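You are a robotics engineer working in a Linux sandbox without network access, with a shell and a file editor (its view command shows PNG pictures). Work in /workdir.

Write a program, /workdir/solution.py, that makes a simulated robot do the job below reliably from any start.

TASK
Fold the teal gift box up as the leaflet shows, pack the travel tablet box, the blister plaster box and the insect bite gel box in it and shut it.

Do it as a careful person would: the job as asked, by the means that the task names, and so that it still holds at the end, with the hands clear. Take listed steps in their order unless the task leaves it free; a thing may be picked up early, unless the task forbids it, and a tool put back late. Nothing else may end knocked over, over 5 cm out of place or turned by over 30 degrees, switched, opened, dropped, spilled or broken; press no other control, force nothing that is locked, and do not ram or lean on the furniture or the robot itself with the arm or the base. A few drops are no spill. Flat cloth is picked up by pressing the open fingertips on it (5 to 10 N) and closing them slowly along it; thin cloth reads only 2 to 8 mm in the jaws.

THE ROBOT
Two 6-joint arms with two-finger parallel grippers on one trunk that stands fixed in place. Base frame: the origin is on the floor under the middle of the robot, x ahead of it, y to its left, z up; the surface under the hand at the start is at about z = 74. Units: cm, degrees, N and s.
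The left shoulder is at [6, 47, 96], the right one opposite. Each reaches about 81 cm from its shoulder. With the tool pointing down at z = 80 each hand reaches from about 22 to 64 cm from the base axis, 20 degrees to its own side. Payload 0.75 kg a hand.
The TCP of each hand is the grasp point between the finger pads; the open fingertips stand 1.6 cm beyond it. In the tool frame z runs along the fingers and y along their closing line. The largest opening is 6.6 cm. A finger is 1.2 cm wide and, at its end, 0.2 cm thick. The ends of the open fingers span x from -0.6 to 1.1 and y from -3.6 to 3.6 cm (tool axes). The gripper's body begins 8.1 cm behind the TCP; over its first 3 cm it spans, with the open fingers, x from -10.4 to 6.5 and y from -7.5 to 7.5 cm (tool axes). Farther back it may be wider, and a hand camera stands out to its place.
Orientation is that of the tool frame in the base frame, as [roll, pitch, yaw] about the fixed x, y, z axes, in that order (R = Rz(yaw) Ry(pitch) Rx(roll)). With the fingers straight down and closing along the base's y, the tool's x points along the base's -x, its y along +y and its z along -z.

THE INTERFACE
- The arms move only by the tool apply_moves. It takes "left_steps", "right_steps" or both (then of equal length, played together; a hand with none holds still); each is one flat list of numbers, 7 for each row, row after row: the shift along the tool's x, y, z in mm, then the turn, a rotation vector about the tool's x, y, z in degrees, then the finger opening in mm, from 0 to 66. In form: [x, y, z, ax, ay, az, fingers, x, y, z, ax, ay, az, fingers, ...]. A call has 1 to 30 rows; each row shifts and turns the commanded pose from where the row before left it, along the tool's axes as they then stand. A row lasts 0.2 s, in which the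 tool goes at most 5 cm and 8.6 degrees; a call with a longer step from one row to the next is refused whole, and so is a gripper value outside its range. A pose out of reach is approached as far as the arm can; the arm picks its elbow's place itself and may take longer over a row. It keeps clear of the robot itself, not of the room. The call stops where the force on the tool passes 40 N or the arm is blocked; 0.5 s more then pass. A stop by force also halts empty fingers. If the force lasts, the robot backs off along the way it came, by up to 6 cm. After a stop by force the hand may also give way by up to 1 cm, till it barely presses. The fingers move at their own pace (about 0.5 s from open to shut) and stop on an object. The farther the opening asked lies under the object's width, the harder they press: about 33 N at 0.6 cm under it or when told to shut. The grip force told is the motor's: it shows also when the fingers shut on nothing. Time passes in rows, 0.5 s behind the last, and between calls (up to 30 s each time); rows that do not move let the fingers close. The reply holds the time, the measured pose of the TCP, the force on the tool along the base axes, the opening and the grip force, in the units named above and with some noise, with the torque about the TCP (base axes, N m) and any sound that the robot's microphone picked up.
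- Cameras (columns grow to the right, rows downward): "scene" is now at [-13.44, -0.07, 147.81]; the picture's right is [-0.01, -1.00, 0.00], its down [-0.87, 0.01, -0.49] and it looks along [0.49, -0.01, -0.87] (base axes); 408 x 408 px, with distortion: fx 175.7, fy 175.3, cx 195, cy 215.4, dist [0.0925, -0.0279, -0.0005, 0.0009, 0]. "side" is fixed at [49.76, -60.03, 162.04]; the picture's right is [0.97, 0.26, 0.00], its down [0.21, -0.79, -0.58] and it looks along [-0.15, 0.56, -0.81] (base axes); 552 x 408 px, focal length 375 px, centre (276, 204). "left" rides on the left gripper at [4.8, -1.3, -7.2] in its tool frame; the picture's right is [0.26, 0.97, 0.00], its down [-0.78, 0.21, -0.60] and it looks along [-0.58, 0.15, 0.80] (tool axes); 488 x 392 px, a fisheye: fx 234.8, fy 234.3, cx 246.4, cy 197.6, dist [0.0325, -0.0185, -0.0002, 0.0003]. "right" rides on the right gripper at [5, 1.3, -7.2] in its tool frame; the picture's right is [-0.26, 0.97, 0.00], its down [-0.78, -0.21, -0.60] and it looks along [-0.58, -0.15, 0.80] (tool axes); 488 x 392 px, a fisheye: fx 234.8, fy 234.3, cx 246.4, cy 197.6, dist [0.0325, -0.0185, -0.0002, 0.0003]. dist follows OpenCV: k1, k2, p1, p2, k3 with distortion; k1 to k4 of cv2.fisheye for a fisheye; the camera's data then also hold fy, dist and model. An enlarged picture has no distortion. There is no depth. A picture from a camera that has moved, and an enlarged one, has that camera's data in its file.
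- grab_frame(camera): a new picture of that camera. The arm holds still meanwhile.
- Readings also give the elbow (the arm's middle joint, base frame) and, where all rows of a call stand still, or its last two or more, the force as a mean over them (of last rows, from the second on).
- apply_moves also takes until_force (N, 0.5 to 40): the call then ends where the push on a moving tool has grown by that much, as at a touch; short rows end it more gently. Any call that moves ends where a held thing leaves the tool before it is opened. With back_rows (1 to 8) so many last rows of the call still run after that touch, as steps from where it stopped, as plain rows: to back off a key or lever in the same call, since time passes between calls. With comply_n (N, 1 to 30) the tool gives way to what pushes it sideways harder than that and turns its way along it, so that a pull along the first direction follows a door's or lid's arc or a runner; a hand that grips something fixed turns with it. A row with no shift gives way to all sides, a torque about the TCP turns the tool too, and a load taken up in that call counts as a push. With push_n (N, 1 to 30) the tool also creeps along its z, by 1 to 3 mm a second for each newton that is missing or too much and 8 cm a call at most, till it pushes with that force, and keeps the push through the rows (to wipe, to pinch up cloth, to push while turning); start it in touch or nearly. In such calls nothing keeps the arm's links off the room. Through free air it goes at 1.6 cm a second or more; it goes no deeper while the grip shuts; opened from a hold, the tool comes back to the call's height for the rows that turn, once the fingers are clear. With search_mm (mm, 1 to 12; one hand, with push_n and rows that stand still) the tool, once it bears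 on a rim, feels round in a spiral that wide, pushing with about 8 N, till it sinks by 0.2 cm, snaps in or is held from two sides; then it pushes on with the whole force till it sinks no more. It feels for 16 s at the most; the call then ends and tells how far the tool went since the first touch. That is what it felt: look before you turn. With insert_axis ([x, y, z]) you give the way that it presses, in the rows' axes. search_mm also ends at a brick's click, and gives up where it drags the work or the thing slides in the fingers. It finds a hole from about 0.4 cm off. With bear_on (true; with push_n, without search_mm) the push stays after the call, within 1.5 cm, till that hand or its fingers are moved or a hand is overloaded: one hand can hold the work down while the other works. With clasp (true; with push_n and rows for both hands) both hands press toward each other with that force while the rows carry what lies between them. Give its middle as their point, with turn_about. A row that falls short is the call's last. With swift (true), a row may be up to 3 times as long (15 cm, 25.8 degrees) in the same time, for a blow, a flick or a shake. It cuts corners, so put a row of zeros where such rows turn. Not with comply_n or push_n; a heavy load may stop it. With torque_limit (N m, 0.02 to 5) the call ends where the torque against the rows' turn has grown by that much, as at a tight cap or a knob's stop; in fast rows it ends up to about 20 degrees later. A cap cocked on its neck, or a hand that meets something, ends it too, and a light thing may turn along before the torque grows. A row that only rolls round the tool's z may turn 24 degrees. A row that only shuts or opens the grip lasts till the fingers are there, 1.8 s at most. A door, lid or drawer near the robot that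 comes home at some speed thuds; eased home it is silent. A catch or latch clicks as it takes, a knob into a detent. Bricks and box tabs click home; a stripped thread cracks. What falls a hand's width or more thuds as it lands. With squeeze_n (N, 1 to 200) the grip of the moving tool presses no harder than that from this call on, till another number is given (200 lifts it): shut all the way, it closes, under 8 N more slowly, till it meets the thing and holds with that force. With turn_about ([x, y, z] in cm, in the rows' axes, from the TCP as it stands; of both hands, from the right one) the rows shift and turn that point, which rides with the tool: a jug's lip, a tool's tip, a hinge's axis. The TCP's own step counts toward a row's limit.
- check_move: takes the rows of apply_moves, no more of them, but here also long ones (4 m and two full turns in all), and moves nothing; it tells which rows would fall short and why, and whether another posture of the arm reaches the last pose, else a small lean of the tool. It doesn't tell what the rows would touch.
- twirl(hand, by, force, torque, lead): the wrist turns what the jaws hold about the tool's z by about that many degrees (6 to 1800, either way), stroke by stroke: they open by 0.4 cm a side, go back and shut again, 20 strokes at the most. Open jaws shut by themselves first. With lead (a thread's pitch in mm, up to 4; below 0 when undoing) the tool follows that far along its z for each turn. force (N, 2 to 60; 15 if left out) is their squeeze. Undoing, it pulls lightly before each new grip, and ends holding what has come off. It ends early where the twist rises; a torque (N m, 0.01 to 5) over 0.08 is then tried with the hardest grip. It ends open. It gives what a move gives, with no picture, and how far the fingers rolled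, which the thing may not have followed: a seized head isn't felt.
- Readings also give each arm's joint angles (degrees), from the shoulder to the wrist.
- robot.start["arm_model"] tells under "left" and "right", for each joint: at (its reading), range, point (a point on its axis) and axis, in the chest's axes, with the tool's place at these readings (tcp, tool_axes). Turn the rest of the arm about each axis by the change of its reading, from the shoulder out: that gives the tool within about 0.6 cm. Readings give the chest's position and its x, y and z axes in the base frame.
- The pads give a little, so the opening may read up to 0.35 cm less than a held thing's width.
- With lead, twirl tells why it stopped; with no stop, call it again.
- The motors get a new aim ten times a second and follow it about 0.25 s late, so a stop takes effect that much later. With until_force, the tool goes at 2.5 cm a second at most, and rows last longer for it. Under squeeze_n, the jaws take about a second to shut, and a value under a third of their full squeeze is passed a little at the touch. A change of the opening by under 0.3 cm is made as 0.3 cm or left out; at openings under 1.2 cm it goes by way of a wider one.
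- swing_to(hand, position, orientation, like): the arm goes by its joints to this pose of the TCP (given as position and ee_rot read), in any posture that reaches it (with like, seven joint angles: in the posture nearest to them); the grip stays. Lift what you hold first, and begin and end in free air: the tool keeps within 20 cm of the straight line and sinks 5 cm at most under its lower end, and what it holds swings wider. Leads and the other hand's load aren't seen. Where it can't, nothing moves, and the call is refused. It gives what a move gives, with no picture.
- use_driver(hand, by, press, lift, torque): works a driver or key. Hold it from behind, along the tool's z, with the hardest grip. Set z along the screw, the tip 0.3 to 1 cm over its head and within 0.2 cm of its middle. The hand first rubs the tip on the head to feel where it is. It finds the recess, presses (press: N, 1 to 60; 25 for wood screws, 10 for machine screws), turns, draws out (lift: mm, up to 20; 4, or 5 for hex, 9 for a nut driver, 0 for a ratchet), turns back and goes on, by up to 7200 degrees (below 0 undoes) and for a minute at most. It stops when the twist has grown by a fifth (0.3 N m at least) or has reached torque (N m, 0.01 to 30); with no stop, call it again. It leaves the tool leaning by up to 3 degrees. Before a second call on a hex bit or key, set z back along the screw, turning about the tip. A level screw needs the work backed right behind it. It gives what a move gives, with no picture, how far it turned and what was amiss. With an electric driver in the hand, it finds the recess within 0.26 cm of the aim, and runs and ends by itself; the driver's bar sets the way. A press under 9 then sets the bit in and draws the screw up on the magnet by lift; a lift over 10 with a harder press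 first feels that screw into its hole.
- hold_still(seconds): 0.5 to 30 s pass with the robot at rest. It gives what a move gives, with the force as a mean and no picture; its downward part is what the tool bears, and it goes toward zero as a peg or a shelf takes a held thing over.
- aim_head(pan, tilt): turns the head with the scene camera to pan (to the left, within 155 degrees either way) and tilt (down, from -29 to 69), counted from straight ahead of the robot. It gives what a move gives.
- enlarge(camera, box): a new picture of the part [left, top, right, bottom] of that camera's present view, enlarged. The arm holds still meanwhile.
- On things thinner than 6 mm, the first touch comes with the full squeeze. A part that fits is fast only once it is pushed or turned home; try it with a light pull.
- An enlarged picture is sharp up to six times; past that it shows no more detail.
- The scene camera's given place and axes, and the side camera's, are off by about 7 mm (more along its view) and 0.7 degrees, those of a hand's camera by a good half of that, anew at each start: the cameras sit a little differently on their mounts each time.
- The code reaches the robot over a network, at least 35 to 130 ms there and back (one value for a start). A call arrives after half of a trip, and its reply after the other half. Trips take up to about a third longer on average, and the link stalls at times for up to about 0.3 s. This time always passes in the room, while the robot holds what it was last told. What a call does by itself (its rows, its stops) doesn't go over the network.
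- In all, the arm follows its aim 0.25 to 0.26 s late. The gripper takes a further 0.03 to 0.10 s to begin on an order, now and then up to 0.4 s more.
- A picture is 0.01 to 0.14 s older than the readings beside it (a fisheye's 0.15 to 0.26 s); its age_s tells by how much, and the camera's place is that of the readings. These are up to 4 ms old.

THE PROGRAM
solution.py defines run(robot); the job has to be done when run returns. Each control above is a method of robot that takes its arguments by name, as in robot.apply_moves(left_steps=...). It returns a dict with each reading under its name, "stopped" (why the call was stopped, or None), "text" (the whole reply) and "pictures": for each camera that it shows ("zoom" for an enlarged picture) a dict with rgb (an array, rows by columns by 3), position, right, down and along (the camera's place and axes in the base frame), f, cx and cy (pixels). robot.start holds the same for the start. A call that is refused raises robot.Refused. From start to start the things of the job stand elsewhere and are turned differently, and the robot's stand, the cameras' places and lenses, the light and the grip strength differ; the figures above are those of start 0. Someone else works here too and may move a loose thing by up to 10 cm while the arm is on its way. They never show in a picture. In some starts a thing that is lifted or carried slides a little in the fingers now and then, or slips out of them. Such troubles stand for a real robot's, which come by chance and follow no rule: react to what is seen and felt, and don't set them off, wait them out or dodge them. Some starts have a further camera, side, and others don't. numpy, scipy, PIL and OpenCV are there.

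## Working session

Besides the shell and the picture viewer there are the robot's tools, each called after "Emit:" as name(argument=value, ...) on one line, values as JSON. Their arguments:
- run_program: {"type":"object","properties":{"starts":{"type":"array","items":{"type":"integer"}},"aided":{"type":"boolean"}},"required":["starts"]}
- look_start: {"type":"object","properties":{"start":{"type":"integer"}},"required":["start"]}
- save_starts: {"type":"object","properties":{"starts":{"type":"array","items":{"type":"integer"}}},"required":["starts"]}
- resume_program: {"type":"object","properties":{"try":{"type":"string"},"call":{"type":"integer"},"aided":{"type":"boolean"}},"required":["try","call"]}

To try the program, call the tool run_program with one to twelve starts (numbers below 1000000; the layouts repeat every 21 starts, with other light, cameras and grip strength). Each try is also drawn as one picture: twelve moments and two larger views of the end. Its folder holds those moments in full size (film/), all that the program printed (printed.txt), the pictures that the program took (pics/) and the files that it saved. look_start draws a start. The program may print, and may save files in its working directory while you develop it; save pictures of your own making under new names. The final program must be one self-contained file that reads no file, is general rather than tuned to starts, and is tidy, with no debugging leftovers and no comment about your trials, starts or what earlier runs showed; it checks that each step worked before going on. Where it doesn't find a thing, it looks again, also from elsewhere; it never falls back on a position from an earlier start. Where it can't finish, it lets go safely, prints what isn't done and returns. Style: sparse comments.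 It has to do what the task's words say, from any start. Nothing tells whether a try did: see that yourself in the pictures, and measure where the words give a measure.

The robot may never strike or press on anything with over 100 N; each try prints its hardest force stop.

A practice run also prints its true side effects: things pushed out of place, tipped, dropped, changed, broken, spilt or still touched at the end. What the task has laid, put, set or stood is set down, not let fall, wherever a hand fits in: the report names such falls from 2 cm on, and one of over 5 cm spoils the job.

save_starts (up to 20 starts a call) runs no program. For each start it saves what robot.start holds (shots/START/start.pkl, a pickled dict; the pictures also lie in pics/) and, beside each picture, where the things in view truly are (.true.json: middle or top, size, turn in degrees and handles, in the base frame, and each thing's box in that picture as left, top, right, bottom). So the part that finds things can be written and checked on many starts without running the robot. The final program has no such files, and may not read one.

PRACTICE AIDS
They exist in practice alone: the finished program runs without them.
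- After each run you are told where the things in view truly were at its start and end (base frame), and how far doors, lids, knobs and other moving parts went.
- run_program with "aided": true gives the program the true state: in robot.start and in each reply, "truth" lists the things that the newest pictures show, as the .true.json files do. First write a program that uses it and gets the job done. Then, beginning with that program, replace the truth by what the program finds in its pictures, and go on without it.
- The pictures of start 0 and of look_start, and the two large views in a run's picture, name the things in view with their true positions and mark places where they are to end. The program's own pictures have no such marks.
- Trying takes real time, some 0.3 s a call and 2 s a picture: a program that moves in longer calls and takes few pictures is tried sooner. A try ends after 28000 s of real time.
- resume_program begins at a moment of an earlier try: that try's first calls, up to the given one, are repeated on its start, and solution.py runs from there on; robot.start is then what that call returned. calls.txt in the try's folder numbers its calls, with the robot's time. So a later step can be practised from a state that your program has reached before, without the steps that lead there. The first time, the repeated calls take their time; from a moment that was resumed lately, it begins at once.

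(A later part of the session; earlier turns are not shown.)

```bash
cd /workdir && cat dev/a_base.py dev/b_arm.py
```

```text
"""Folds the teal gift box, packs the three cartons and shuts it.  Units: cm, degrees, N."""
import re

import cv2
import numpy as np
from scipy.ndimage import map_coordinates
from scipy.optimize import least_squares, minimize
from scipy.spatial.transform import Rotation

TABLE = 74.0
CARD = 0.3
X, Y, Z = np.eye(3)


class Failed(Exception):
    pass


class Stopped(Failed):
    pass


def vec(*values):
    return np.array(values, float)


def unit(v):
    v = np.asarray(v, float)
    return v / np.linalg.norm(v, axis=-1, keepdims=True)


def sin(a):
    return np.sin(np.radians(a))


def cos(a):
    return np.cos(np.radians(a))


def atan2(y, x):
    return np.degrees(np.arctan2(y, x))


def wrap(a):
    return (a + 180) % 360 - 180


def rot(v):
    return cv2.Rodrigues(np.radians(np.asarray(v, float)))[0]


def rotvec(R):
    return Rotation.from_matrix(R).as_rotvec(degrees=True)


def tool_frame(z, x):
    z = unit(z)
    x = unit(x - z * (z @ x))
    return np.column_stack([x, np.cross(z, x), z])


def polar(radius, angle):
    return vec(radius * cos(angle), radius * sin(angle))
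# ---------------------------------------------------------------- arms

JOINTS = [0, 1, 3, 4, 5, 6]
LOW = vec(-170, -100, 5, -170, -100, -170)
HIGH = vec(170, 69.5, 175, 170, 122, 170)
TIP = vec(0.55, 0, 1.6)
SAG = vec(0.2, 0.183, 0.18, 0.7, 0.4, 0.7)
FRICTION = vec(0.13, 0.5, 0.5, 0.22, 0.24, 0.2)
LOAD_FRICTION = vec(0, 0.09, 0, 0, 0, 0)
MOST_FORCE = 33


class Chain:
    """Kinematics of one arm; err holds joint zeros (6), shoulder shift (3), tilt (2) and link lengths (3)."""

    def __init__(self, shoulder, err=np.zeros(14)):
        self.sign = -np.sign(shoulder[1])
        self.zero = err[:6]
        self.origin = shoulder + err[6:9]
        self.base = rot([err[9], err[10], 0])
        self.upper = vec(5.955, 0, 30 + err[11])
        self.fore, self.hand = 30 + err[12], 19.97 + err[13]

    def links(self, q):
        q = q + self.zero
        R, p, axes, points = self.base, self.origin, [], []
        for angle, axis, step in zip(q, [Z * self.sign, Y, Y, Z * self.sign, Y, Z * self.sign],
                                     [0 * Z, self.upper, 0 * Z, self.fore * Z, 0 * Z, self.hand * Z]):
            axes.append(R @ axis)
            points.append(p)
            R = R @ rot(axis * angle)
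            p = p + R @ step
        return p, R, np.array(axes), np.array(points)

    def pose(self, q):
        return self.links(q)[:2]

    def joints(self, p, R, near=None):
        w = self.base.T @ (p - R[:, 2] * self.hand - self.origin)
        upper, reach = np.linalg.norm(self.upper), np.linalg.norm(w)
        c = (reach ** 2 - upper ** 2 - self.fore ** 2) / (2 * upper * self.fore)
        if abs(c) > 1:
            return None
        bend, offset = np.degrees(np.arccos(c)), atan2(self.upper[0], self.upper[2])
        waist = atan2(w[1], w[0])
        lift = atan2(np.hypot(w[0], w[1]), w[2]) - atan2(self.fore * sin(bend), upper + self.fore * c) - offset
        M = (self.base @ rot(Z * waist) @ rot(Y * (lift + bend + offset))).T @ R
        q = vec(waist * self.sign, lift, bend + offset, atan2(M[1, 2], M[0, 2]) * self.sign,
                atan2(np.hypot(M[0, 2], M[1, 2]), M[2, 2]), atan2(M[2, 1], -M[2, 0]) * self.sign) - self.zero
        if near is not None:
            q = near + wrap(q - near)
        return q

    def load(self, q, force=(0, 0, 0)):
        """Joint torques (N m) from the arm's weight and from pressing with that force."""
        p, R, axes, P = self.links(q)
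        masses = [(1, 0.79, P[1] + 0.68 * (P[2] - P[1])), (2, 0.73, P[2] + 0.62 * (P[4] - P[2])),
                  (4, 0.115, P[4] + 4.7 * R[:, 2]), (5, 0.6, p - 10 * R[:, 2] - 0.8 * R[:, 0])]
        torque = np.cross(axes, p + R @ TIP - P) @ np.asarray(force) * -0.01
        for link, mass, centre in masses:
            torque[:link + 1] += (np.cross(axes, centre - P)[:, 2] * -0.0981 * mass)[:link + 1]
        return torque

    def felt(self, q, torque):
        """The size of the force that the robot reckons from those motor torques."""
        p, _, axes, P = self.links(q)
        J = np.hstack([np.cross(axes, p - P) / 100, axes])
        return np.linalg.norm(np.linalg.solve(J.T @ J + 1e-4 * np.eye(6), J.T @ torque)[:3])


class Pose:
    """The point midway between the fingertips, the tool's axes, the opening and the force to press with."""

    def __init__(self, tip, R, width, force=(0, 0, 0)):
        self.tip, self.R, self.width, self.force = np.asarray(tip, float), R, width, np.asarray(force, float)

    def moved(self, shift=(0, 0, 0), width=None, force=None):
        return Pose(self.tip + shift, self.R, self.width if width is None else width,
                    self.force if force is None else force)

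    def blend(self, other, t):
        return Pose(self.tip + t * (other.tip - self.tip), self.R @ rot(t * rotvec(self.R.T @ other.R)),
                    self.width + t * (other.width - self.width), self.force + t * (other.force - self.force))


class Arm:
    """Turns true fingertip poses into commands that allow for the sag and friction of the joints."""

    def __init__(self, name, start):
        self.name = name
        self.shoulder = np.array(start['arm_model'][name]['point'][1]) + np.round(start['chest position'])
        self.nominal = self.true = Chain(self.shoulder)
        self.mount = np.zeros(6)
        self.trim = {1: np.zeros(6), -1: np.zeros(6)}
        self.read(start)
        self.command = self.q.copy()
        self.aim = self.pose()

    def read(self, reply):
        n = self.name
        self.reading = (np.array(reply[n + '_position']),
                        Rotation.from_euler('xyz', reply[n + '_ee_rot'], degrees=True).as_matrix())
        self.q = np.array(reply[n + '_joint angles'])[JOINTS]
        fine = self.nominal.joints(*self.reading, near=self.q)
        if fine is not None and np.abs(fine - self.q).max() < 0.3:
            self.q = np.clip(fine, self.q - 0.05, self.q + 0.05)
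        self.width, self.grip = reply[n + '_width'], reply[n + '_gripper_force']
        self.force = np.array(reply[n + '_contact_force'])

    def pose(self):
        p, R = self.true.pose(self.q)
        return Pose(p + R @ TIP, R, self.width)

    def solve(self, pose, near=None):
        return self.true.joints(pose.tip - pose.R @ TIP, pose.R, near)

    def reaches(self, pose, margin=0.0):
        q = self.solve(pose)
        return q is not None and bool(np.all(q > LOW + margin) and np.all(q < HIGH - margin) and q[4] > 8)

    def commands(self, poses):
        """Joint commands for a run of poses, and the way in which each joint last moves."""
        at, out, way = self.q, [], np.zeros(6)
        for pose in poses:
            q = self.solve(pose, at)
            if q is None or np.any(q < LOW - 3) or np.any(q > HIGH + 3):
                raise Failed('a pose is out of reach of the %s arm' % self.name)
            torque = self.nominal.load(q, pose.force)
            way = np.where(np.abs(q - at) > 0.02, np.sign(q - at), way)
            band = FRICTION + LOAD_FRICTION * np.abs(torque)
            trim = np.where(way > 0, self.trim[1], np.where(way < 0, self.trim[-1], (self.trim[1] + self.trim[-1]) / 2))
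            weight = self.nominal.load(q)
            effort = weight - torque + way * band / SAG
            effort *= min(1, MOST_FORCE / max(self.nominal.felt(q, effort), 1))
            out.append(np.clip(q + SAG * (effort - weight) + trim, LOW - 4, HIGH + vec(4, 0.4, 2, 4, 3, 4)))
            at = np.where(np.abs(q - at) > 0.02, q, at)
        return out, way, q

    def row(self, before, after, width):
        (p, R), (p1, R1) = self.nominal.pose(before), self.nominal.pose(after)
        return vec(*(10 * R.T @ (p1 - p)), *rotvec(R.T @ R1), 10 * np.clip(width, 0, 6.6))

    def learn(self, way, wanted, before):
        for sign in (1, -1):
            moved = (way == sign) & (sign * (self.q - before) > 0.15)
            self.trim[sign] = np.clip(self.trim[sign] + 0.5 * moved * (wanted - self.q), -0.7, 0.7)


class Rig:
    """Both arms and the cameras."""

    def __init__(self, robot):
        self.robot = robot
        self.arms = {n: Arm(n, robot.start) for n in ('left', 'right')}
        self.last = robot.start
        self.heard = ''
        self.cameras = list(robot.start['pictures'])

    def take(self, reply):
        self.last = reply
        self.heard += ''.join(re.findall(r'heard: .*', reply['text']))
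        for arm in self.arms.values():
            if arm.name + '_position' in reply:
                arm.read(reply)
        return reply

    def swing(self, arm, pose):
        q = arm.solve(pose)
        q = q - SAG * arm.nominal.load(q)
        p, R = arm.nominal.pose(q)
        angles = Rotation.from_matrix(R).as_euler('xyz', degrees=True)
        self.take(self.robot.swing_to(hand=arm.name, position=p.tolist(), orientation=angles.tolist(),
                                      like=np.insert(q, 2, 0).tolist()))
        arm.command, arm.aim = q, pose.moved(width=arm.aim.width)

    def move(self, paths, step=2.0, learn=False, **options):
        """Plays lists of poses (one list an arm, all of one length), at most `step` cm a row."""
        runs = {arm: [] for arm in paths}
        at = {arm: arm.aim for arm in paths}
        for goals in zip(*paths.values()):
            goals = dict(zip(paths, goals))
            size = max(max(np.linalg.norm(g.tip - at[a].tip), np.linalg.norm(rotvec(at[a].R.T @ g.R)) / 2.5,
                           np.linalg.norm(g.force - at[a].force) / 10)
                       for a, g in goals.items())
            count = max(1, int(np.ceil(size / step)))
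            for arm, goal in goals.items():
                runs[arm] += [at[arm].blend(goal, (i + 1) / count) for i in range(count)]
            at = goals
        if step > 0.6:
            for arm, run in runs.items():
                end, prior = run[-1], ([arm.aim] + run)[-2]
                run[-1:] = [prior.blend(end, t) for t in (0.7, 0.93, 1)]
        plans = {arm: arm.commands(run) for arm, run in runs.items()}
        before = {arm: arm.q for arm in paths}
        self.play({arm: [(q, p.width) for q, p in zip(plans[arm][0], runs[arm])] for arm in paths}, options)
        for arm, (_, way, wanted) in plans.items():
            arm.aim = at[arm]
            if learn:
                arm.learn(way, wanted, before[arm])

    def play(self, queue, options):
        """Sends joint commands as rows, halving those that are too long."""
        while any(queue.values()):
            rows, i = {arm: [] for arm in queue}, 0
            while i < min(30, len(next(iter(queue.values())))):
                last = {arm: todo[i - 1][0] if i else arm.command for arm, todo in queue.items()}
                row = {arm: arm.row(last[arm], *todo[i]) for arm, todo in queue.items()}
                if any(np.linalg.norm(r[:3]) > 48 or np.linalg.norm(r[3:6]) > 8.3 for r in row.values()):
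                    for arm, todo in queue.items():
                        todo.insert(i, ((last[arm] + todo[i][0]) / 2, todo[i][1]))
                    continue
                for arm in queue:
                    rows[arm] += row[arm].tolist()
                i += 1
            stopped = self.take(self.robot.apply_moves(**{a.name + '_steps': r for a, r in rows.items()},
                                                       **options))['stopped']
            if stopped:
                self.recover(queue, stopped, i)
                continue
            for arm, todo in queue.items():
                arm.command = todo[i - 1][0]
                del todo[:i]

    def recover(self, queue, reason, sent):
        """A stop relaxes both arms: the idle one presses again, and a slip in the jaws does not end the move."""
        idle = {a: [(a.command, a.aim.width)] * 2 for a in self.arms.values() if a not in queue and a.aim.force.any()}
        for arm in self.arms.values():
            arm.command = arm.q - SAG * arm.nominal.load(arm.q) + (arm.trim[1] + arm.trim[-1]) / 2
        self.play(idle, {})
        row = re.search(r'row (\d+)', reason)
        for todo in queue.values():
            del todo[:min(int(row[1]) - 1 if row else sent, len(todo) - 1)]
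        if 'left the tool' not in reason:
            for arm, todo in queue.items():
                arm.aim = arm.pose().moved(width=todo[0][1])
            raise Stopped(reason)

    def travel(self, *goals):
        """Goes by the joints through free air to (arm, pose) goals."""
        paths = {}
        for arm, goal in goals:
            start, end = arm.solve(arm.aim, arm.q), arm.solve(goal)
            if end is None:
                raise Failed('a pose is out of reach of the %s arm' % arm.name)
            paths[arm] = []
            for t in np.linspace(0, 1, 7)[1:-1]:
                p, R = arm.true.pose((arm.q if start is None else start) * (1 - t) + end * t)
                pose = arm.aim.blend(goal, t)
                bent = Pose(p + R @ TIP, R, pose.width)
                bent = bent.moved(Z * max(0, pose.tip[2] - bent.tip[2]))
                paths[arm].append(bent if arm.reaches(bent) else Pose(p + R @ TIP, R, pose.width))
            paths[arm].append(goal)
        self.move(paths, 2.8, learn=True)

    def go(self, arm, *poses, step=2.0, learn=False, **options):
        self.move({arm: list(poses)}, step, learn, **options)

    def settle(self, *arms, tolerance=0.12):
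        """Corrects what is left between aim and reading; for hands in free air."""
        for _ in range(3):
            off = [a for a in arms if np.linalg.norm(a.pose().tip - a.aim.tip) > tolerance]
            if not off:
                break
            self.move({a: [a.aim] * 2 for a in off}, 0.5, learn=True)

    def look(self, camera):
        return self.take(self.robot.grab_frame(camera=camera))['pictures'][camera]

    def enlarge(self, camera, box):
        return self.take(self.robot.enlarge(camera=camera, box=[int(x) for x in box]))['pictures']['zoom']
```

```bash
cd /workdir && cat dev/c_box.py dev/c_see.py dev/c_find.py
```

```text
# ---------------------------------------------------------------- the things

def both_halves(half):
    return half + [(-u, v) for u, v in half[::-1]]


def blank_panels():
    """For each panel of the flat blank: its parent, the way out from its crease, its outline and its uncut sides."""
    panels = {
        'base': (None, None, both_halves([(8.65, -7.65), (8.65, 7.65)]), (0, 1, 2)),
        'front': ('base', (0, -1), both_halves([(8.65, -7.65), (8.65, -12.45)]), (1,)),
        'top': ('front', (0, -1), both_halves([(8.5, -12.45), (8.5, -13.15)]), (1,)),
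        'inner': ('top', (0, -1), both_halves([(8.35, -13.15), (8.15, -17.63), (6.65, -17.63), (6.5, -17.87),
                                               (3.2, -17.87), (3.05, -17.63)]), ()),
        'back': ('base', (0, 1), both_halves([(8.65, 7.65), (8.65, 12.45)]), (1,)),
        'lid': ('back', (0, 1), both_halves([(8.2, 12.45), (8.2, 26.77)]), (0, 1, 2)),
        'flap': ('lid', (0, 1), both_halves([(7.85, 26.77), (6.6, 30.7)]), ())}
    for s in (-1, 1):
        for name, parent, out, outline, uncut in (
                (('side', s), 'base', (s, 0), [(8.65, -7.3), (13.45, -7.3), (13.45, 7.3), (8.65, 7.3)], (0, 2)),
                (('ear', s, -1), ('side', s), (0, -1),
                 [(8.9, -7.3), (8.9, -13.15), (12.2, -13.15), (13.22, -11.2), (13.22, -7.3)], ()),
                (('ear', s, 1), ('side', s), (0, 1), [(8.9, 7.3), (8.9, 12.7), (12.25, 12.7), (13.3, 10.8), (13.3, 7.3)], ()),
                (('wing', s), 'lid', (s, 0),
                 [(8.2, 12.9), (9.7, 13.55), (11.0, 15.1), (12.3, 17.4), (12.3, 24.4), (8.2, 26.0)], ())):
            panels[name] = (parent, out, [(s * u, v) for u, v in outline], uncut)
    return panels


PANELS = blank_panels()
HINGES = list(PANELS)[1:] + ['tilt']


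class Box:
    """The base's frame: u toward the robot, v toward the lid, so mirrored when the lid lies to the left."""

    def __init__(self, centre, yaw, angles=None):
        self.c, self.yaw = vec(centre[0], centre[1], TABLE), yaw
        self.angles = dict.fromkeys(HINGES, 0.0) | (angles or {})
        self.flip = 1 if cos(yaw) < 0 else -1
        self.A = rot(Z * yaw) @ np.diag([self.flip, 1, 1])

    def at(self, *p):
        return self.c + self.A @ vec(*p)

    def dir(self, *p):
        return self.A @ vec(*p)

    def placed(self, centre, yaw):
        return Box(centre, yaw, self.angles)

    def bent(self, angles):
        return Box(self.c, self.yaw, self.angles | angles)

    def frames(self):
        """For each panel, the map from the flat blank's middle plane to the room."""
        tip = rot(-X * self.angles['tilt'])
        out = {'base': (self.A @ tip, self.at(*(vec(0, 7.65, CARD / 2) - tip @ vec(0, 7.65, 0))))}
        for name, (parent, way, outline, _) in list(PANELS.items())[1:]:
            turn, pivot = rot(vec(way[1], -way[0], 0) * self.angles[name]), vec(*outline[0], 0)
            R, p = out[parent]
            out[name] = R @ turn, p + R @ (pivot - turn @ pivot)
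        return out


class Carton:
    def __init__(self, name, size, hue):
        self.name, self.size, self.hue = name, vec(*size), hue
        self.c = self.axis = None

    def corners(self, centre=None, axis=None):
        if centre is None:
            centre, axis = self.c, self.axis
        return np.array([centre + a * axis * self.size[0] / 2 + b * np.cross(Z, axis) * self.size[1] / 2
                         for a, b in ((1, 1), (1, -1), (-1, -1), (-1, 1))])
# ---------------------------------------------------------------- cameras

class View:
    """A picture with its camera's pose."""

    def __init__(self, picture):
        self.pic = picture
        self.rgb = picture['rgb'].astype(np.float32)
        u, _, v = np.linalg.svd(np.column_stack([picture['right'], picture['down'], picture['along']]))
        self.p, self.R = np.array(picture['position'], float), u @ v

    def project(self, points, p=None, R=None):
        pic = self.pic
        x, y, z = ((points - (self.p if p is None else p)) @ (self.R if R is None else R)).T
        k = pic.get('dist')
        if pic.get('model') == 'fisheye':
            r = np.hypot(x, y) + 1e-9
            t = np.minimum(np.arctan2(r, z), 1.45)
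            s = t * (1 + t * t * (k[0] + t * t * (k[1] + t * t * (k[2] + t * t * k[3])))) / r
            u, v = x * s, y * s
        else:
            u, v = x / np.maximum(z, 0.1), y / np.maximum(z, 0.1)
            if k is not None:
                r2 = np.minimum(u * u + v * v, 3.0)
                s = 1 + r2 * (k[0] + r2 * (k[1] + r2 * k[4]))
                u, v = (u * s + 2 * k[2] * u * v + k[3] * (r2 + 2 * u * u),
                        v * s + k[2] * (r2 + 2 * v * v) + 2 * k[3] * u * v)
        return np.stack([pic['cx'] - 0.5 + pic['f'] * u, pic['cy'] - 0.5 + pic.get('fy', pic['f']) * v], -1)

    def sample(self, image, points):
        uv = self.project(points.reshape(-1, 3)).astype(np.float32).reshape(points.shape[:-1] + (2,))
        return cv2.remap(image, uv[..., 0], uv[..., 1], cv2.INTER_LINEAR)


RIM = [[(0, -17.65), (4.55, -17.65)], [(4.7, -17.92), (6.5, -17.92)], [(6.65, -17.63), (8.15, -17.63), (8.35, -13.15)],
       [(8.9, -13.15), (12.2, -13.15), (13.22, -11.2), (13.22, -7.3)], [(13.45, -7.3), (13.45, 7.3)],
       [(13.3, 7.3), (13.3, 10.8), (12.25, 12.7), (8.9, 12.7)],
       [(11.0, 15.1), (12.3, 17.4), (12.3, 24.4), (8.4, 25.9)], [(7.8, 26.9), (6.6, 30.7), (0, 30.7)]]


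def flat_rim():
    points, normals = [], []
    for line in RIM:
        for a, b in zip(np.array(line, float), np.array(line[1:], float)):
            length, d = np.linalg.norm(b - a), unit(b - a)
            for t in np.linspace(0.3, length - 0.3, int(length / 0.5)):
                for s in (1, -1):
                    points.append([s * (a[0] + d[0] * t), a[1] + d[1] * t, 0.15])
                    normals.append([s * d[1], -d[0], 0])
    return np.array(points), np.array(normals)


def fit_flat(view, box, reach, spread):
    """The camera pose that lays the blank's rim on its teal edges, and that pose's information matrix."""
    points, normals = flat_rim()
    points, normals, rgb = points @ box.A.T + box.c, normals @ box.A.T, view.rgb
    total = rgb.sum(2) + 1
    teal = cv2.GaussianBlur((rgb[..., 1] - rgb[..., 0]) / 255, (0, 0), 0.7)
    inner = (((rgb[..., 1] - rgb[..., 0]) / total > 0.08) & (total > 100)).astype(np.float32)
    outer = ((rgb[..., 0] >= rgb[..., 1] * 0.93) & (total > 270)).astype(np.float32)
    p, R = view.p.copy(), view.R.copy()
    prior = np.diag(np.repeat(spread, 3) ** -2.0)
    for span in [s for s in (45, 30, 30, 20, 12, 8, 5, 3, 3) if s <= reach]:
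        uv = view.project(points, p, R)
        along = unit(view.project(points + 0.05 * np.cross(Z, normals), p, R) - uv + 1e-9)
        n = view.project(points + 0.05 * normals, p, R) - uv
        n = unit(n - along * (n * along).sum(1)[:, None] + 1e-9)
        s = np.arange(-span - 3, span + 3.01, 0.5)
        line = uv[:, None] + n[:, None] * s[None, :, None]
        T, I, O = (map_coordinates(a, [line[..., 1], line[..., 0]], order=1) for a in (teal, inner, outer))
        drop = T[:, 5:-7] - T[:, 7:-5]
        score = drop * (I[:, :-12] > 0.9) * (O[:, 12:] > 0.9)
        i, k = np.arange(len(uv)), np.clip(score.argmax(1), 1, score.shape[1] - 2)
        a, b, c = drop[i, k - 1], drop[i, k], drop[i, k + 1]
        ok = (score[i, k] > 0.015) & (b >= a) & (b >= c) & (unit(points - p) @ R[:, 2] > 0.2)
        if ok.sum() < 40:
            return None
        seen = (uv + n * (s[6:-6][k] + 0.25 * (a - c) / np.minimum(a - 2 * b + c, -1e-6))[:, None])[ok]
        sigma = max(span / 5, 0.5)
        for _ in range(3):
            def miss(x):
                return ((view.project(points[ok], p + x[:3], rot(x[3:]) @ R) - seen) * n[ok]).sum(1)
            r = miss(np.zeros(6))
            J = np.array([(miss(0.01 * e) - r) / 0.01 for e in np.eye(6)]).T
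            w = 1 / (sigma ** 2 + r ** 2)
            info = J.T @ (J * w[:, None])
            x = -np.linalg.solve(info + prior, J.T @ (w * r) + prior @ np.r_[p - view.p, rotvec(R @ view.R.T)])
            p, R = p + x[:3], rot(x[3:]) @ R
    if np.median(np.abs(r)) > 0.7:
        return None
    return p, R, info


def camera_in_tool(view, reading):
    return reading[1].T @ (view.p - reading[0]), reading[1].T @ view.R


def fingertip_rays(view, reading, width):
    """Camera-frame rays to the outer corner of each fingertip, with that corner's place in the tool frame."""
    p, R = reading
    found = []
    for side in (-1, 1):
        corner = vec(1.03, side * (width / 2 + 0.12), 1.6)
        x, y = np.meshgrid(np.arange(-1.5, 2.8, 0.02), corner[1] + np.arange(-1.5, 1.5, 0.02))
        grey = view.sample(view.rgb.max(2), np.stack([x, y, np.full_like(x, 1.6)], -1) @ R.T + p)
        dark, bright = np.percentile(grey, 8), np.percentile(grey[:, -40:], 5)
        if bright < 1.8 * dark:
            continue
        _, labels, stats, _ = cv2.connectedComponentsWithStats((grey < (dark + bright) / 2).astype(np.uint8))
        finger = labels == 1 + stats[1:, 4].argmax()
        end = finger & (x > x[finger].max() - 0.05)
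        seen = vec(x[finger].max(), y[end].mean(), 1.6)
        if np.linalg.norm(seen - corner) < 1.3:
            found.append((unit(view.R.T @ (R @ seen + p - view.p)), corner))
    return found


ARM_SPREAD = vec(1, 1, 1, 3, 2, 3, 0.4, 0.4, 0.4, 0.3, 0.3, 0.15, 0.15, 0.1, 0.4, 0.4, 0.4, 0.4, 0.4, 0.4)


def calibrate(shots, tips, centre):
    """Fits both arms' errors to camera poses found from the blank; returns the shift and turn that its place needs."""
    floor = np.diag(vec(0.08, 0.08, 0.08, 0.3, 0.3, 0.3) ** 2)
    weights = {arm: [np.linalg.cholesky(np.linalg.inv(4 * np.linalg.inv(info + 1e-3 * np.eye(6)) + floor)).T
                     for *_, info in found] for arm, found in shots.items()}
    spread = np.r_[ARM_SPREAD, ARM_SPREAD, 1.2, 1.2, 0.8]

    def residuals(errors):
        shift, turn, out = vec(*errors[40:42], 0), rot(Z * errors[42]), [errors / spread]
        for arm, x in zip(shots, (errors[:20], errors[20:40])):
            chain, mount = Chain(arm.shoulder, x[:14]), rot(x[17:])
            for weight, (q, (cp, cR), p, R, _) in zip(weights[arm], shots[arm]):
                tp, tR = chain.pose(q)
                out.append(weight @ np.r_[tp + tR @ (cp + x[14:17]) - centre - shift - turn @ (p - centre),
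                                          rotvec(tR @ mount @ cR @ (turn @ R).T)])
            out += [(unit(corner - cp - x[14:17]) - mount @ cR @ ray) / 0.004 for ray, corner, (cp, cR) in tips[arm]]
        return np.concatenate(out)

    errors = least_squares(residuals, np.zeros(43), loss='soft_l1', f_scale=2, x_scale=spread, max_nfev=25).x
    for arm, x in zip(shots, (errors[:20], errors[20:40])):
        arm.true, arm.mount = Chain(arm.shoulder, x[:14]), x[14:]
        arm.aim = arm.pose()
    return vec(*errors[40:42], 0), errors[42]
# ---------------------------------------------------------------- finding things on the table

def grid(xs, ys, z=TABLE):
    x, y = np.meshgrid(xs, ys, indexing='ij')
    return np.stack([x, y, np.full_like(x, z)], -1)


def is_teal(rgb):
    total = rgb.sum(-1) + 1
    return ((rgb[..., 1] - rgb[..., 0]) / total > 0.08) & (total > 90)


def largest(mask):
    count, labels, stats, _ = cv2.connectedComponentsWithStats(mask.astype(np.uint8))
    return labels == 1 + stats[1:, 4].argmax() if count > 1 else mask


class Table:
    """The table's colour, its near edge and the bare part of its top."""
    STEP = 0.5

    def __init__(self, view):
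        self.xs, self.ys = np.arange(15, 85, self.STEP), np.arange(-80, 80, self.STEP)
        points = grid(self.xs, self.ys)
        top = view.sample(view.rgb, points)
        middle = (np.abs(points[..., 0] - 48) < 11) & (np.abs(points[..., 1]) < 45)
        self.colour = np.median(top[middle & ~is_teal(top) & (top.sum(-1) > 0.6 * np.percentile(top[middle].sum(-1), 80))], 0)
        ratio = np.log((top + 3) / (self.colour + 3))
        shade = ratio.mean(-1)
        bare = (np.abs(ratio - shade[..., None]).max(-1) < 0.07) & (shade > -0.22)
        covered = cv2.dilate(is_teal(top).astype(np.uint8), np.ones((3, 3))) & (np.abs(points[..., 1]) < 45)
        self.top = largest(cv2.morphologyEx(bare | covered, cv2.MORPH_OPEN, np.ones((5, 5))))
        columns = self.top[:, np.abs(self.ys) < 40]
        self.edge = float(np.median(self.xs[columns.argmax(0)][columns.any(0)]))
        rows = self.top[(self.xs > self.edge + 3) & (self.xs < self.edge + 15)]
        self.ends = np.median(self.ys[rows.argmax(1)]), np.median(self.ys[::-1][rows[:, ::-1].argmax(1)])

    def bears(self, point, margin):
        return (point[0] > self.edge + margin) & (point[1] > self.ends[0] + margin) & (point[1] < self.ends[1] - margin)
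```

```bash
cd /workdir && cat dev/c_fit.py dev/c_eyes.py
```

```text
# ---------------------------------------------------------------- fitting the box to a picture

class Mesh:
    """The blank's faces and short pieces of its cut edges."""

    def __init__(self):
        corners, owner, self.faces, cuts, normals, self.cut_owner = [], [], [], [], [], []
        for i, (_, _, outline, uncut) in enumerate(PANELS.values()):
            line = np.array([(u, v, 0) for u, v in outline], float)
            for z in (-CARD / 2, CARD / 2):
                self.faces.append(slice(len(corners), len(corners) + len(line)))
                corners += list(line + Z * z)
                owner += [i] * len(line)
            for k, (a, b) in enumerate(zip(line, line[1:])):
                out = unit(np.cross(b - a, Z))
                stops = np.linspace(a, b, int(np.linalg.norm(b - a) / 1.6) + 2)
                for p, q in zip(stops, stops[1:]) if k not in uncut else ():
                    cuts.append([p - Z * CARD / 2, q - Z * CARD / 2, q + Z * CARD / 2, p + Z * CARD / 2])
                    normals.append(out * np.sign(out @ (a - line.mean(0))))
                    self.cut_owner.append(i)
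        self.first_cut, self.normals = len(corners), np.array(normals)
        self.points = np.vstack([corners, np.reshape(cuts, (-1, 3))])
        self.owner = np.r_[owner, np.repeat(self.cut_owner, 4)]
        self.bounds = np.array([(np.min(p[2], 0), np.max(p[2], 0)) for p in PANELS.values()])

    def place(self, box):
        R, p = (np.array(a) for a in zip(*box.frames().values()))
        return np.einsum('nij,nj->ni', R[self.owner], self.points) + p[self.owner], R, p

    def visible(self, box, eye):
        """Which pieces of cut edge face the eye with no panel in between."""
        points, R, p = self.place(box)
        middles = points[self.first_cut:].reshape(-1, 4, 3).mean(1)
        facing = (np.einsum('nij,nj->ni', R[self.cut_owner], self.normals) * (eye - middles)).sum(1) > 0
        start = np.einsum('pji,pnj->pni', R, middles - p[:, None])
        way = np.einsum('pji,nj->pni', R, unit(eye - middles))
        gap = -start[..., 2] / (way[..., 2] + 1e-9)
        hit = (start + gap[..., None] * way)[..., :2]
        inside = ((hit > self.bounds[:, None, 0]) & (hit < self.bounds[:, None, 1])).all(-1)
        return facing & ~(inside & (gap > 0.05)).any(0)


MESH = Mesh()
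FAR = 'side', -1
SCANS = ([[{('side', s): a} for a in range(0, 115, 7)] for s in (-1, 1)]
         + [[{'front': a, 'top': b * share, 'inner': b * (1 - share)} for a in range(0, 91, 15)
             for b in range(0, 181, 20) for share in (0.1, 0.45)]]
         + [[{'back': a} for a in range(0, 61, 5)]]
         + [[{'back': a, 'lid': b} for a in range(0, 91, 10) for b in range(0, 91, 10)]]
         + [[{('ear', s, e): a} for a in range(-60, 121, 10)] for s in (-1, 1) for e in (-1, 1)]
         + [[{'flap': a} for a in range(-10, 121, 10)]])


def tealness(rgb):
    return (rgb[..., 1] - rgb[..., 0]) / (rgb.sum(-1) + 30)


class Silhouette:
    """Compares the teal in a picture with a drawing of the box; what the dark arms cover is left out."""

    def __init__(self, view, table):
        self.view = view
        teal = np.clip((tealness(view.rgb) - tealness(table.colour)) / 0.12, 0, 1)
        dark = ((view.rgb.max(2) < 0.47 * table.colour.max()) & (teal < 0.5)).astype(np.uint8)
        dark = cv2.dilate(cv2.morphologyEx(dark, cv2.MORPH_OPEN, np.ones((4, 4))), np.ones((5, 5)))
        self.clear = 1 - dark.astype(np.float32)
        self.teal = teal.astype(np.float32)
        self.bare = chroma(view.rgb, table.colour)[1] < 0.08

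    def draw(self, box, visible=None):
        if visible is None:
            visible = MESH.visible(box, self.view.p)
        uv = np.int32((self.view.project(MESH.place(box)[0]).clip(-2000, 2000) * 2 + 0.5) * 16)
        height, width = self.teal.shape
        image = np.zeros((2 * height, 2 * width), np.uint8)
        for face in MESH.faces:
            cv2.fillPoly(image, [uv[face]], 255, shift=4)
        cv2.fillPoly(image, uv[MESH.first_cut:].reshape(-1, 4, 2)[visible], 40, shift=4)
        return cv2.resize(image, (width, height), interpolation=cv2.INTER_AREA).astype(np.float32) / 255

    def miss(self, box, blur, visible=None):
        error = (self.draw(box, visible) - self.teal) * self.clear
        shrink = max(1, int(blur))
        error = cv2.resize(error, None, fx=1 / shrink, fy=1 / shrink, interpolation=cv2.INTER_AREA)
        return cv2.GaussianBlur(error, (0, 0), blur / shrink).ravel() * shrink

    def cost(self, box, prior, blur=1.0):
        return float(np.sum(self.miss(box, blur) ** 2) + np.sum(self.strain(box, prior) ** 2))

    def strain(self, box, prior):
        return np.array([0.5 * np.sqrt(abs(box.angles[h] - prior.angles[h]) + 1) for h in HINGES])

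    def refine(self, box, prior, free, blurs):
        """Gauss-Newton over the pose and the free creases."""
        def made(x):
            return Box(x[:2], x[2], box.angles | dict(zip(free, x[3:])))

        x, x0 = (vec(*b.c[:2], b.yaw, *[b.angles[h] for h in free]) for b in (box, prior))
        for blur in blurs:
            steps = vec(0.1, 0.1, 0.3, *[1.5] * len(free)) * max(1, blur / 1.5)
            visible = MESH.visible(made(x), self.view.p)
            miss = self.miss(made(x), blur, visible)
            J = np.array([(self.miss(made(x + s), blur, visible) - miss) / s.sum() for s in np.diag(steps)])
            weight = np.r_[0, 0, 0, 0.125 / (np.abs(x - x0)[3:] + 1)]
            H, g = J @ J.T + np.diag(weight), J @ miss + weight * (x - x0)
            move = -np.linalg.solve(H + np.diag(0.02 * np.diag(H) + 0.02 / steps ** 2), g)
            x = min((x + k * move for k in (0, 0.5, 1, 2, 4)), key=lambda y: self.cost(made(y), prior, blur))
        return made(x)

    def fit(self, prior, free):
        """Scans the free creases from the base outward and refines everything together, by turns."""
        box = prior
        for blurs in ((8, 5, 3, 3), (3, 2, 2, 1, 1)):
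            for scan in SCANS:
                if set(scan[0]) <= set(free):
                    box = min([box] + [box.bent(angles) for angles in scan
                                       if FAR not in angles or (angles[FAR] > 42) == (prior.angles[FAR] > 42)],
                              key=lambda b: self.cost(b, prior, 2))
            box = self.refine(box, prior, free, blurs)
        return box

    def fault(self, box):
        """How much teal the drawing misses and how much bare table it covers, as a share of the teal that it covers."""
        drawn = self.draw(box) > 0.5
        near = cv2.dilate(drawn.astype(np.uint8), np.ones((25, 25))) > 0
        wrong = ((self.teal > 0.9) & near & ~drawn) | (self.bare & drawn)
        wrong = cv2.morphologyEx((wrong * self.clear).astype(np.uint8), cv2.MORPH_OPEN, np.ones((3, 3)))
        return (wrong.sum() + 1) / ((self.teal * self.clear)[drawn].sum() + 1)

    def search(self, box, yaws):
        """Where on the table a box of that shape covers the teal best."""
        xs, ys, near = np.arange(-15, 110, 0.5), np.arange(-95, 95, 0.5), np.arange(-38, 38, 0.5)
        points = grid(xs, ys)
        evidence = self.view.sample((2 * self.teal - 1) * self.clear, points) * (points[..., 0] < 80)
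        found = []
        for yaw in yaws:
            shape = self.view.sample(self.draw(box.placed(box.c, yaw)), grid(box.c[0] + near, box.c[1] + near))
            _, score, _, (j, i) = cv2.minMaxLoc(cv2.matchTemplate(evidence, shape, cv2.TM_CCORR))
            found.append((score, xs[i] + 38, ys[j] + 38, yaw))
        _, x, y, yaw = max(found)
        return box.placed((x, y), yaw)


def chroma(rgb, table):
    """Hue, saturation and brightness against the table's colour."""
    ratio = np.log((rgb + 8) / (table + 8))
    a, b = ratio[..., 0] - ratio[..., 1], ratio[..., 2] - ratio[..., 1]
    return atan2(b, a), np.hypot(a, b), ratio.max(-1)


def fit_carton(view, carton, around, reach, table, colour=None):
    """Sets the carton to where its outline covers its own colour and no bare table or card; tells if it is there."""
    step, top = 0.1 if reach < 30 else 0.3, TABLE + carton.size[2]
    points = grid(*(c + np.arange(-reach, reach, step) for c in around[:2]), top)
    rgb = view.sample(view.rgb, points)
    lit = (rgb.max(-1) > 0.5 * np.percentile(rgb.max(-1), 90)) & ~is_teal(rgb)
    if not lit.any():
        return False
    hue, saturation, light = chroma(rgb, np.median(rgb[lit], 0) if colour is None else colour)
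    own = (np.abs(wrap(hue - carton.hue)) < 24) & (saturation > 0.11) & (saturation < 1.5) & (light > -0.55)
    own &= table.bears(np.moveaxis(points, -1, 0), 0.5) & (points[..., 0] < 78) & ~is_teal(rgb)
    size, area = int(0.9 / step), carton.size[0] * carton.size[1] / step ** 2
    strength = cv2.blur(saturation * own * (light > -0.15), (3 * size, 3 * size))
    own &= saturation > 0.55 * strength.max()
    other = ~own & (light > -0.55) & ((saturation < 0.1) | (hue < 0) | ((hue > 155) & (saturation > 0.5)))
    labels = cv2.connectedComponents(cv2.morphologyEx(own.astype(np.uint8), cv2.MORPH_CLOSE, np.ones((size, size))))[1]
    blob = (labels == labels.flat[(strength * own).argmax()]) & (labels > 0)
    if strength.max() < 0.1 or not 0.25 * area < blob.sum() < 3 * area:
        return False
    evidence = (own & blob).astype(np.float32) - other
    (y, x), sides, turn = cv2.minAreaRect(cv2.findNonZero(blob.astype(np.uint8)))

    def place(p):
        carton.c, carton.axis = vec(p[0], p[1], TABLE), rot(Z * p[2]) @ X

    def cost(p):
        place(p)
        corners = carton.corners()[:, :2]
        feet = view.p[:2] + (corners - view.p[:2]) * (view.p[2] - top) / (view.p[2] - TABLE)
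        outline = np.int32((np.vstack([corners, feet]) - points[0, 0, :2])[:, ::-1] / step * 16)
        mask = cv2.fillConvexPoly(np.zeros(own.shape, np.uint8), cv2.convexHull(outline), 1, shift=4)
        return -evidence[mask > 0].sum()

    start = vec(*(points[0, 0, :2] + step * vec(x, y)), 90 * (sides[0] > sides[1]) - turn)
    place(minimize(cost, start, method='Nelder-Mead', options=dict(
        initial_simplex=start + np.vstack([0 * Z, np.diag([0.7, 0.7, 8])]), xatol=0.03, fatol=1, maxfev=150)).x)
    return True
# ---------------------------------------------------------------- looking

SURVEY = [(0, 10, 16, 0, 15, 0), (-6, 8, 10, 15, 0, -60), (2, 6, 9, 0, 35, -100), (2, 2, 10, 20, 40, -40),
          (-4, 0, 9, 10, 25, 50), (0, 8, 12, -5, 10, 90)]


def within_reach(arm, pose, margin):
    for _ in range(40):
        if arm.reaches(pose, margin):
            break
        pose = pose.moved(0.5 * unit((arm.shoulder - pose.tip) * [1, 1, 0]))
    return pose


class Eyes:
    """Finds the things and keeps track of them."""

    def scene(self, points=None, margin=0):
        """A picture from the head, enlarged round those points, with the camera's mounting error taken out."""
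        if points is None:
            view = self.whole = View(self.rig.look('scene'))
        else:
            uv = self.whole.project(np.vstack([points + margin * d for d in (X, -X, Y, -Y)]))
            size = min(self.whole.rgb.shape[:2])
            half = np.clip(np.ptp(uv, axis=0).max() / 2, size / 12, size / 2)
            middle = np.clip((uv.min(0) + uv.max(0)) / 2, half, np.array(self.whole.rgb.shape[1::-1]) - half)
            view = View(self.rig.enlarge('scene', np.r_[middle - half, middle + half]))
        view.p, view.R = view.p + self.head_shift, self.head_turn @ view.R
        return view

    def wrist(self, arm):
        view = View(self.rig.look(arm.name))
        (cp, cR), (p, R) = camera_in_tool(view, arm.reading), arm.true.pose(arm.q)
        view.p, view.R = p + R @ (cp + arm.mount[:3]), R @ rot(arm.mount[3:]) @ cR
        return view

    def box_view(self):
        return self.scene(np.vstack([MESH.place(self.box)[0], self.box.at(0, -12, 0), self.box.at(0, 27, 9)]), 4)

    def look_over(self):
        """To the head the far side has the same outline upright as flat, so a hand first looks from above."""
        self.hover(self.back, self.side_crease(-1, 3, 15).pose((0, 12), 0, 6.6, 0), 12)
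        view = self.wrist(self.back)
        points = grid(np.linspace(-11, -12.2, 6), np.linspace(-1.5, 4, 20), CARD)
        rgb = view.sample(view.rgb, points @ self.box.A.T + self.box.c)
        teal = is_teal(rgb)
        self.box = self.box.bent({FAR: 10 if teal.sum() > 0.5 * (teal | (rgb.max(-1) > 70)).sum() else 85})
        self.park(self.back)
        self.look()

    def look(self):
        """Finds the box anew, with the angles of the creases that are free to move."""
        for attempt in range(5):
            picture = Silhouette(self.box_view(), self.table)
            box = picture.fit(self.box, self.free)
            if picture.fault(box) > 0.005:
                other = picture.fit(picture.search(self.box, self.box.yaw + np.arange(-15, 16, 5)), self.free)
                box = min(box, other, key=lambda b: picture.cost(b, self.box))
            self.seen(picture, box)
            if picture.fault(box) < 0.04 * (attempt + 1):
                moved, self.box = np.linalg.norm(box.c - self.box.c), box
                if moved < 4:
                    return
                continue
            if attempt:
                self.holder = None
                self.park(*self.rig.arms.values(), shift=vec(-3, 0, 3) * (attempt - 1))
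            self.box = Silhouette(self.scene(), self.table).search(self.box, self.box.yaw + np.arange(-180, 180, 5))
        raise Failed('finding the gift box')

    def confirm(self, limit=0.35):
        old = self.box
        self.look()
        if np.linalg.norm(old.c - self.box.c) > limit or abs(wrap(old.yaw - self.box.yaw)) > 4 * limit:
            raise Stopped('the box has moved')

    def overviews(self):
        """Pictures of the table from one place after another."""
        yield self.scene(), self.table.colour
        if 'side' in self.rig.cameras:
            yield View(self.rig.look('side')), None
        for arm in self.rig.arms.values():
            for x, y in ((38, 38), (48, 28), (40, 10)):
                pose = Pose(vec(x, y * np.sign(arm.shoulder[1]), TABLE + 24), arm.park.R, 6.6)
                self.rig.travel((arm, within_reach(arm, pose, 3)))
                yield self.wrist(arm), None
            self.park(arm)

    def find(self, carton):
        def close_up():
            return fit_carton(self.scene(carton.corners(), 9), carton, carton.c, 16, self.table, self.table.colour)

        if carton.c is not None and close_up():
            return
        for view, colour in self.overviews():
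            if fit_carton(view, carton, vec(50, 0), 80, self.table, colour):
                self.park(*self.rig.arms.values())
                close_up()
                return
        raise Failed('finding the ' + carton.name)

    def confirm_carton(self, arm, carton):
        old = carton.c
        if not fit_carton(self.wrist(arm), carton, old, 12, self.table) or np.linalg.norm(old - carton.c) > 2:
            raise Stopped('the %s has moved' % carton.name)

    def survey(self, arm):
        """Pictures of the blank from that hand, each with the camera pose that it shows."""
        side, shots, tips, mount = np.sign(arm.shoulder[1]), [], [], None
        for dx, dy, height, tilt_x, tilt_y, turn in SURVEY:
            down = vec(np.tan(np.radians(tilt_x)), -side * np.tan(np.radians(tilt_y)), -1)
            pose = Pose(self.box.at(0, 4, height) + [dx, side * (dy + 3), 0], tool_frame(down, rot(Z * turn * side) @ -X), 6.6)
            self.rig.travel((arm, within_reach(arm, pose, 3)))
            view = View(self.rig.look(arm.name))
            camera = camera_in_tool(view, arm.reading)
            tips += [(*ray, camera) for ray in fingertip_rays(view, arm.reading, arm.width)]
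            found = fit_flat(view, self.box, 45, (1.5, 3))
            if found:
                shots.append((arm.q, camera, *found))
        self.park(arm)
        return shots, tips

    def setup(self):
        """Finds the table and the blank, and measures the errors of the arms and the head against the blank."""
        rig = self.rig
        self.table = Table(View(rig.last['pictures']['scene']))
        for arm, end in zip(rig.arms.values(), self.table.ends[::-1]):
            y = np.sign(arm.shoulder[1]) * np.clip(abs(end) - 8, 33, 43)
            arm.park = Pose(vec(36, y, TABLE + 22), tool_frame(-Z, -X), 6.6)
            rig.swing(arm, arm.park)
        self.table = Table(self.scene())
        self.box = Silhouette(self.whole, self.table).search(Box((45, 0), 0), range(0, 360, 5))
        self.look()
        shots, tips = {}, {}
        for arm in rig.arms.values():
            def survey():
                shots[arm], tips[arm] = [], []
                found = self.survey(arm)
                self.confirm()
                shots[arm], tips[arm] = found

            self.until(lambda: len(shots.get(arm, ())) >= 4, survey, 'measuring the %s arm' % arm.name, look=lambda: None)
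        view = self.box_view()
        seen = Silhouette(view, self.table).fit(self.box, [])
        shift, turn = calibrate(shots, tips, seen.c)
        self.box = seen.placed(seen.c + shift, seen.yaw + turn)
        found = fit_flat(view, self.box, 30, (0.7, 0.6))
        if not found:
            raise Failed('measuring the head camera')
        self.head_shift, self.head_turn = found[0] - view.p, found[1] @ view.R.T
        self.table = Table(self.scene())
        self.front, self.back = list(rig.arms.values())[::self.box.flip]
        self.calibrated(shift, turn, shots, tips)
        self.look()
```

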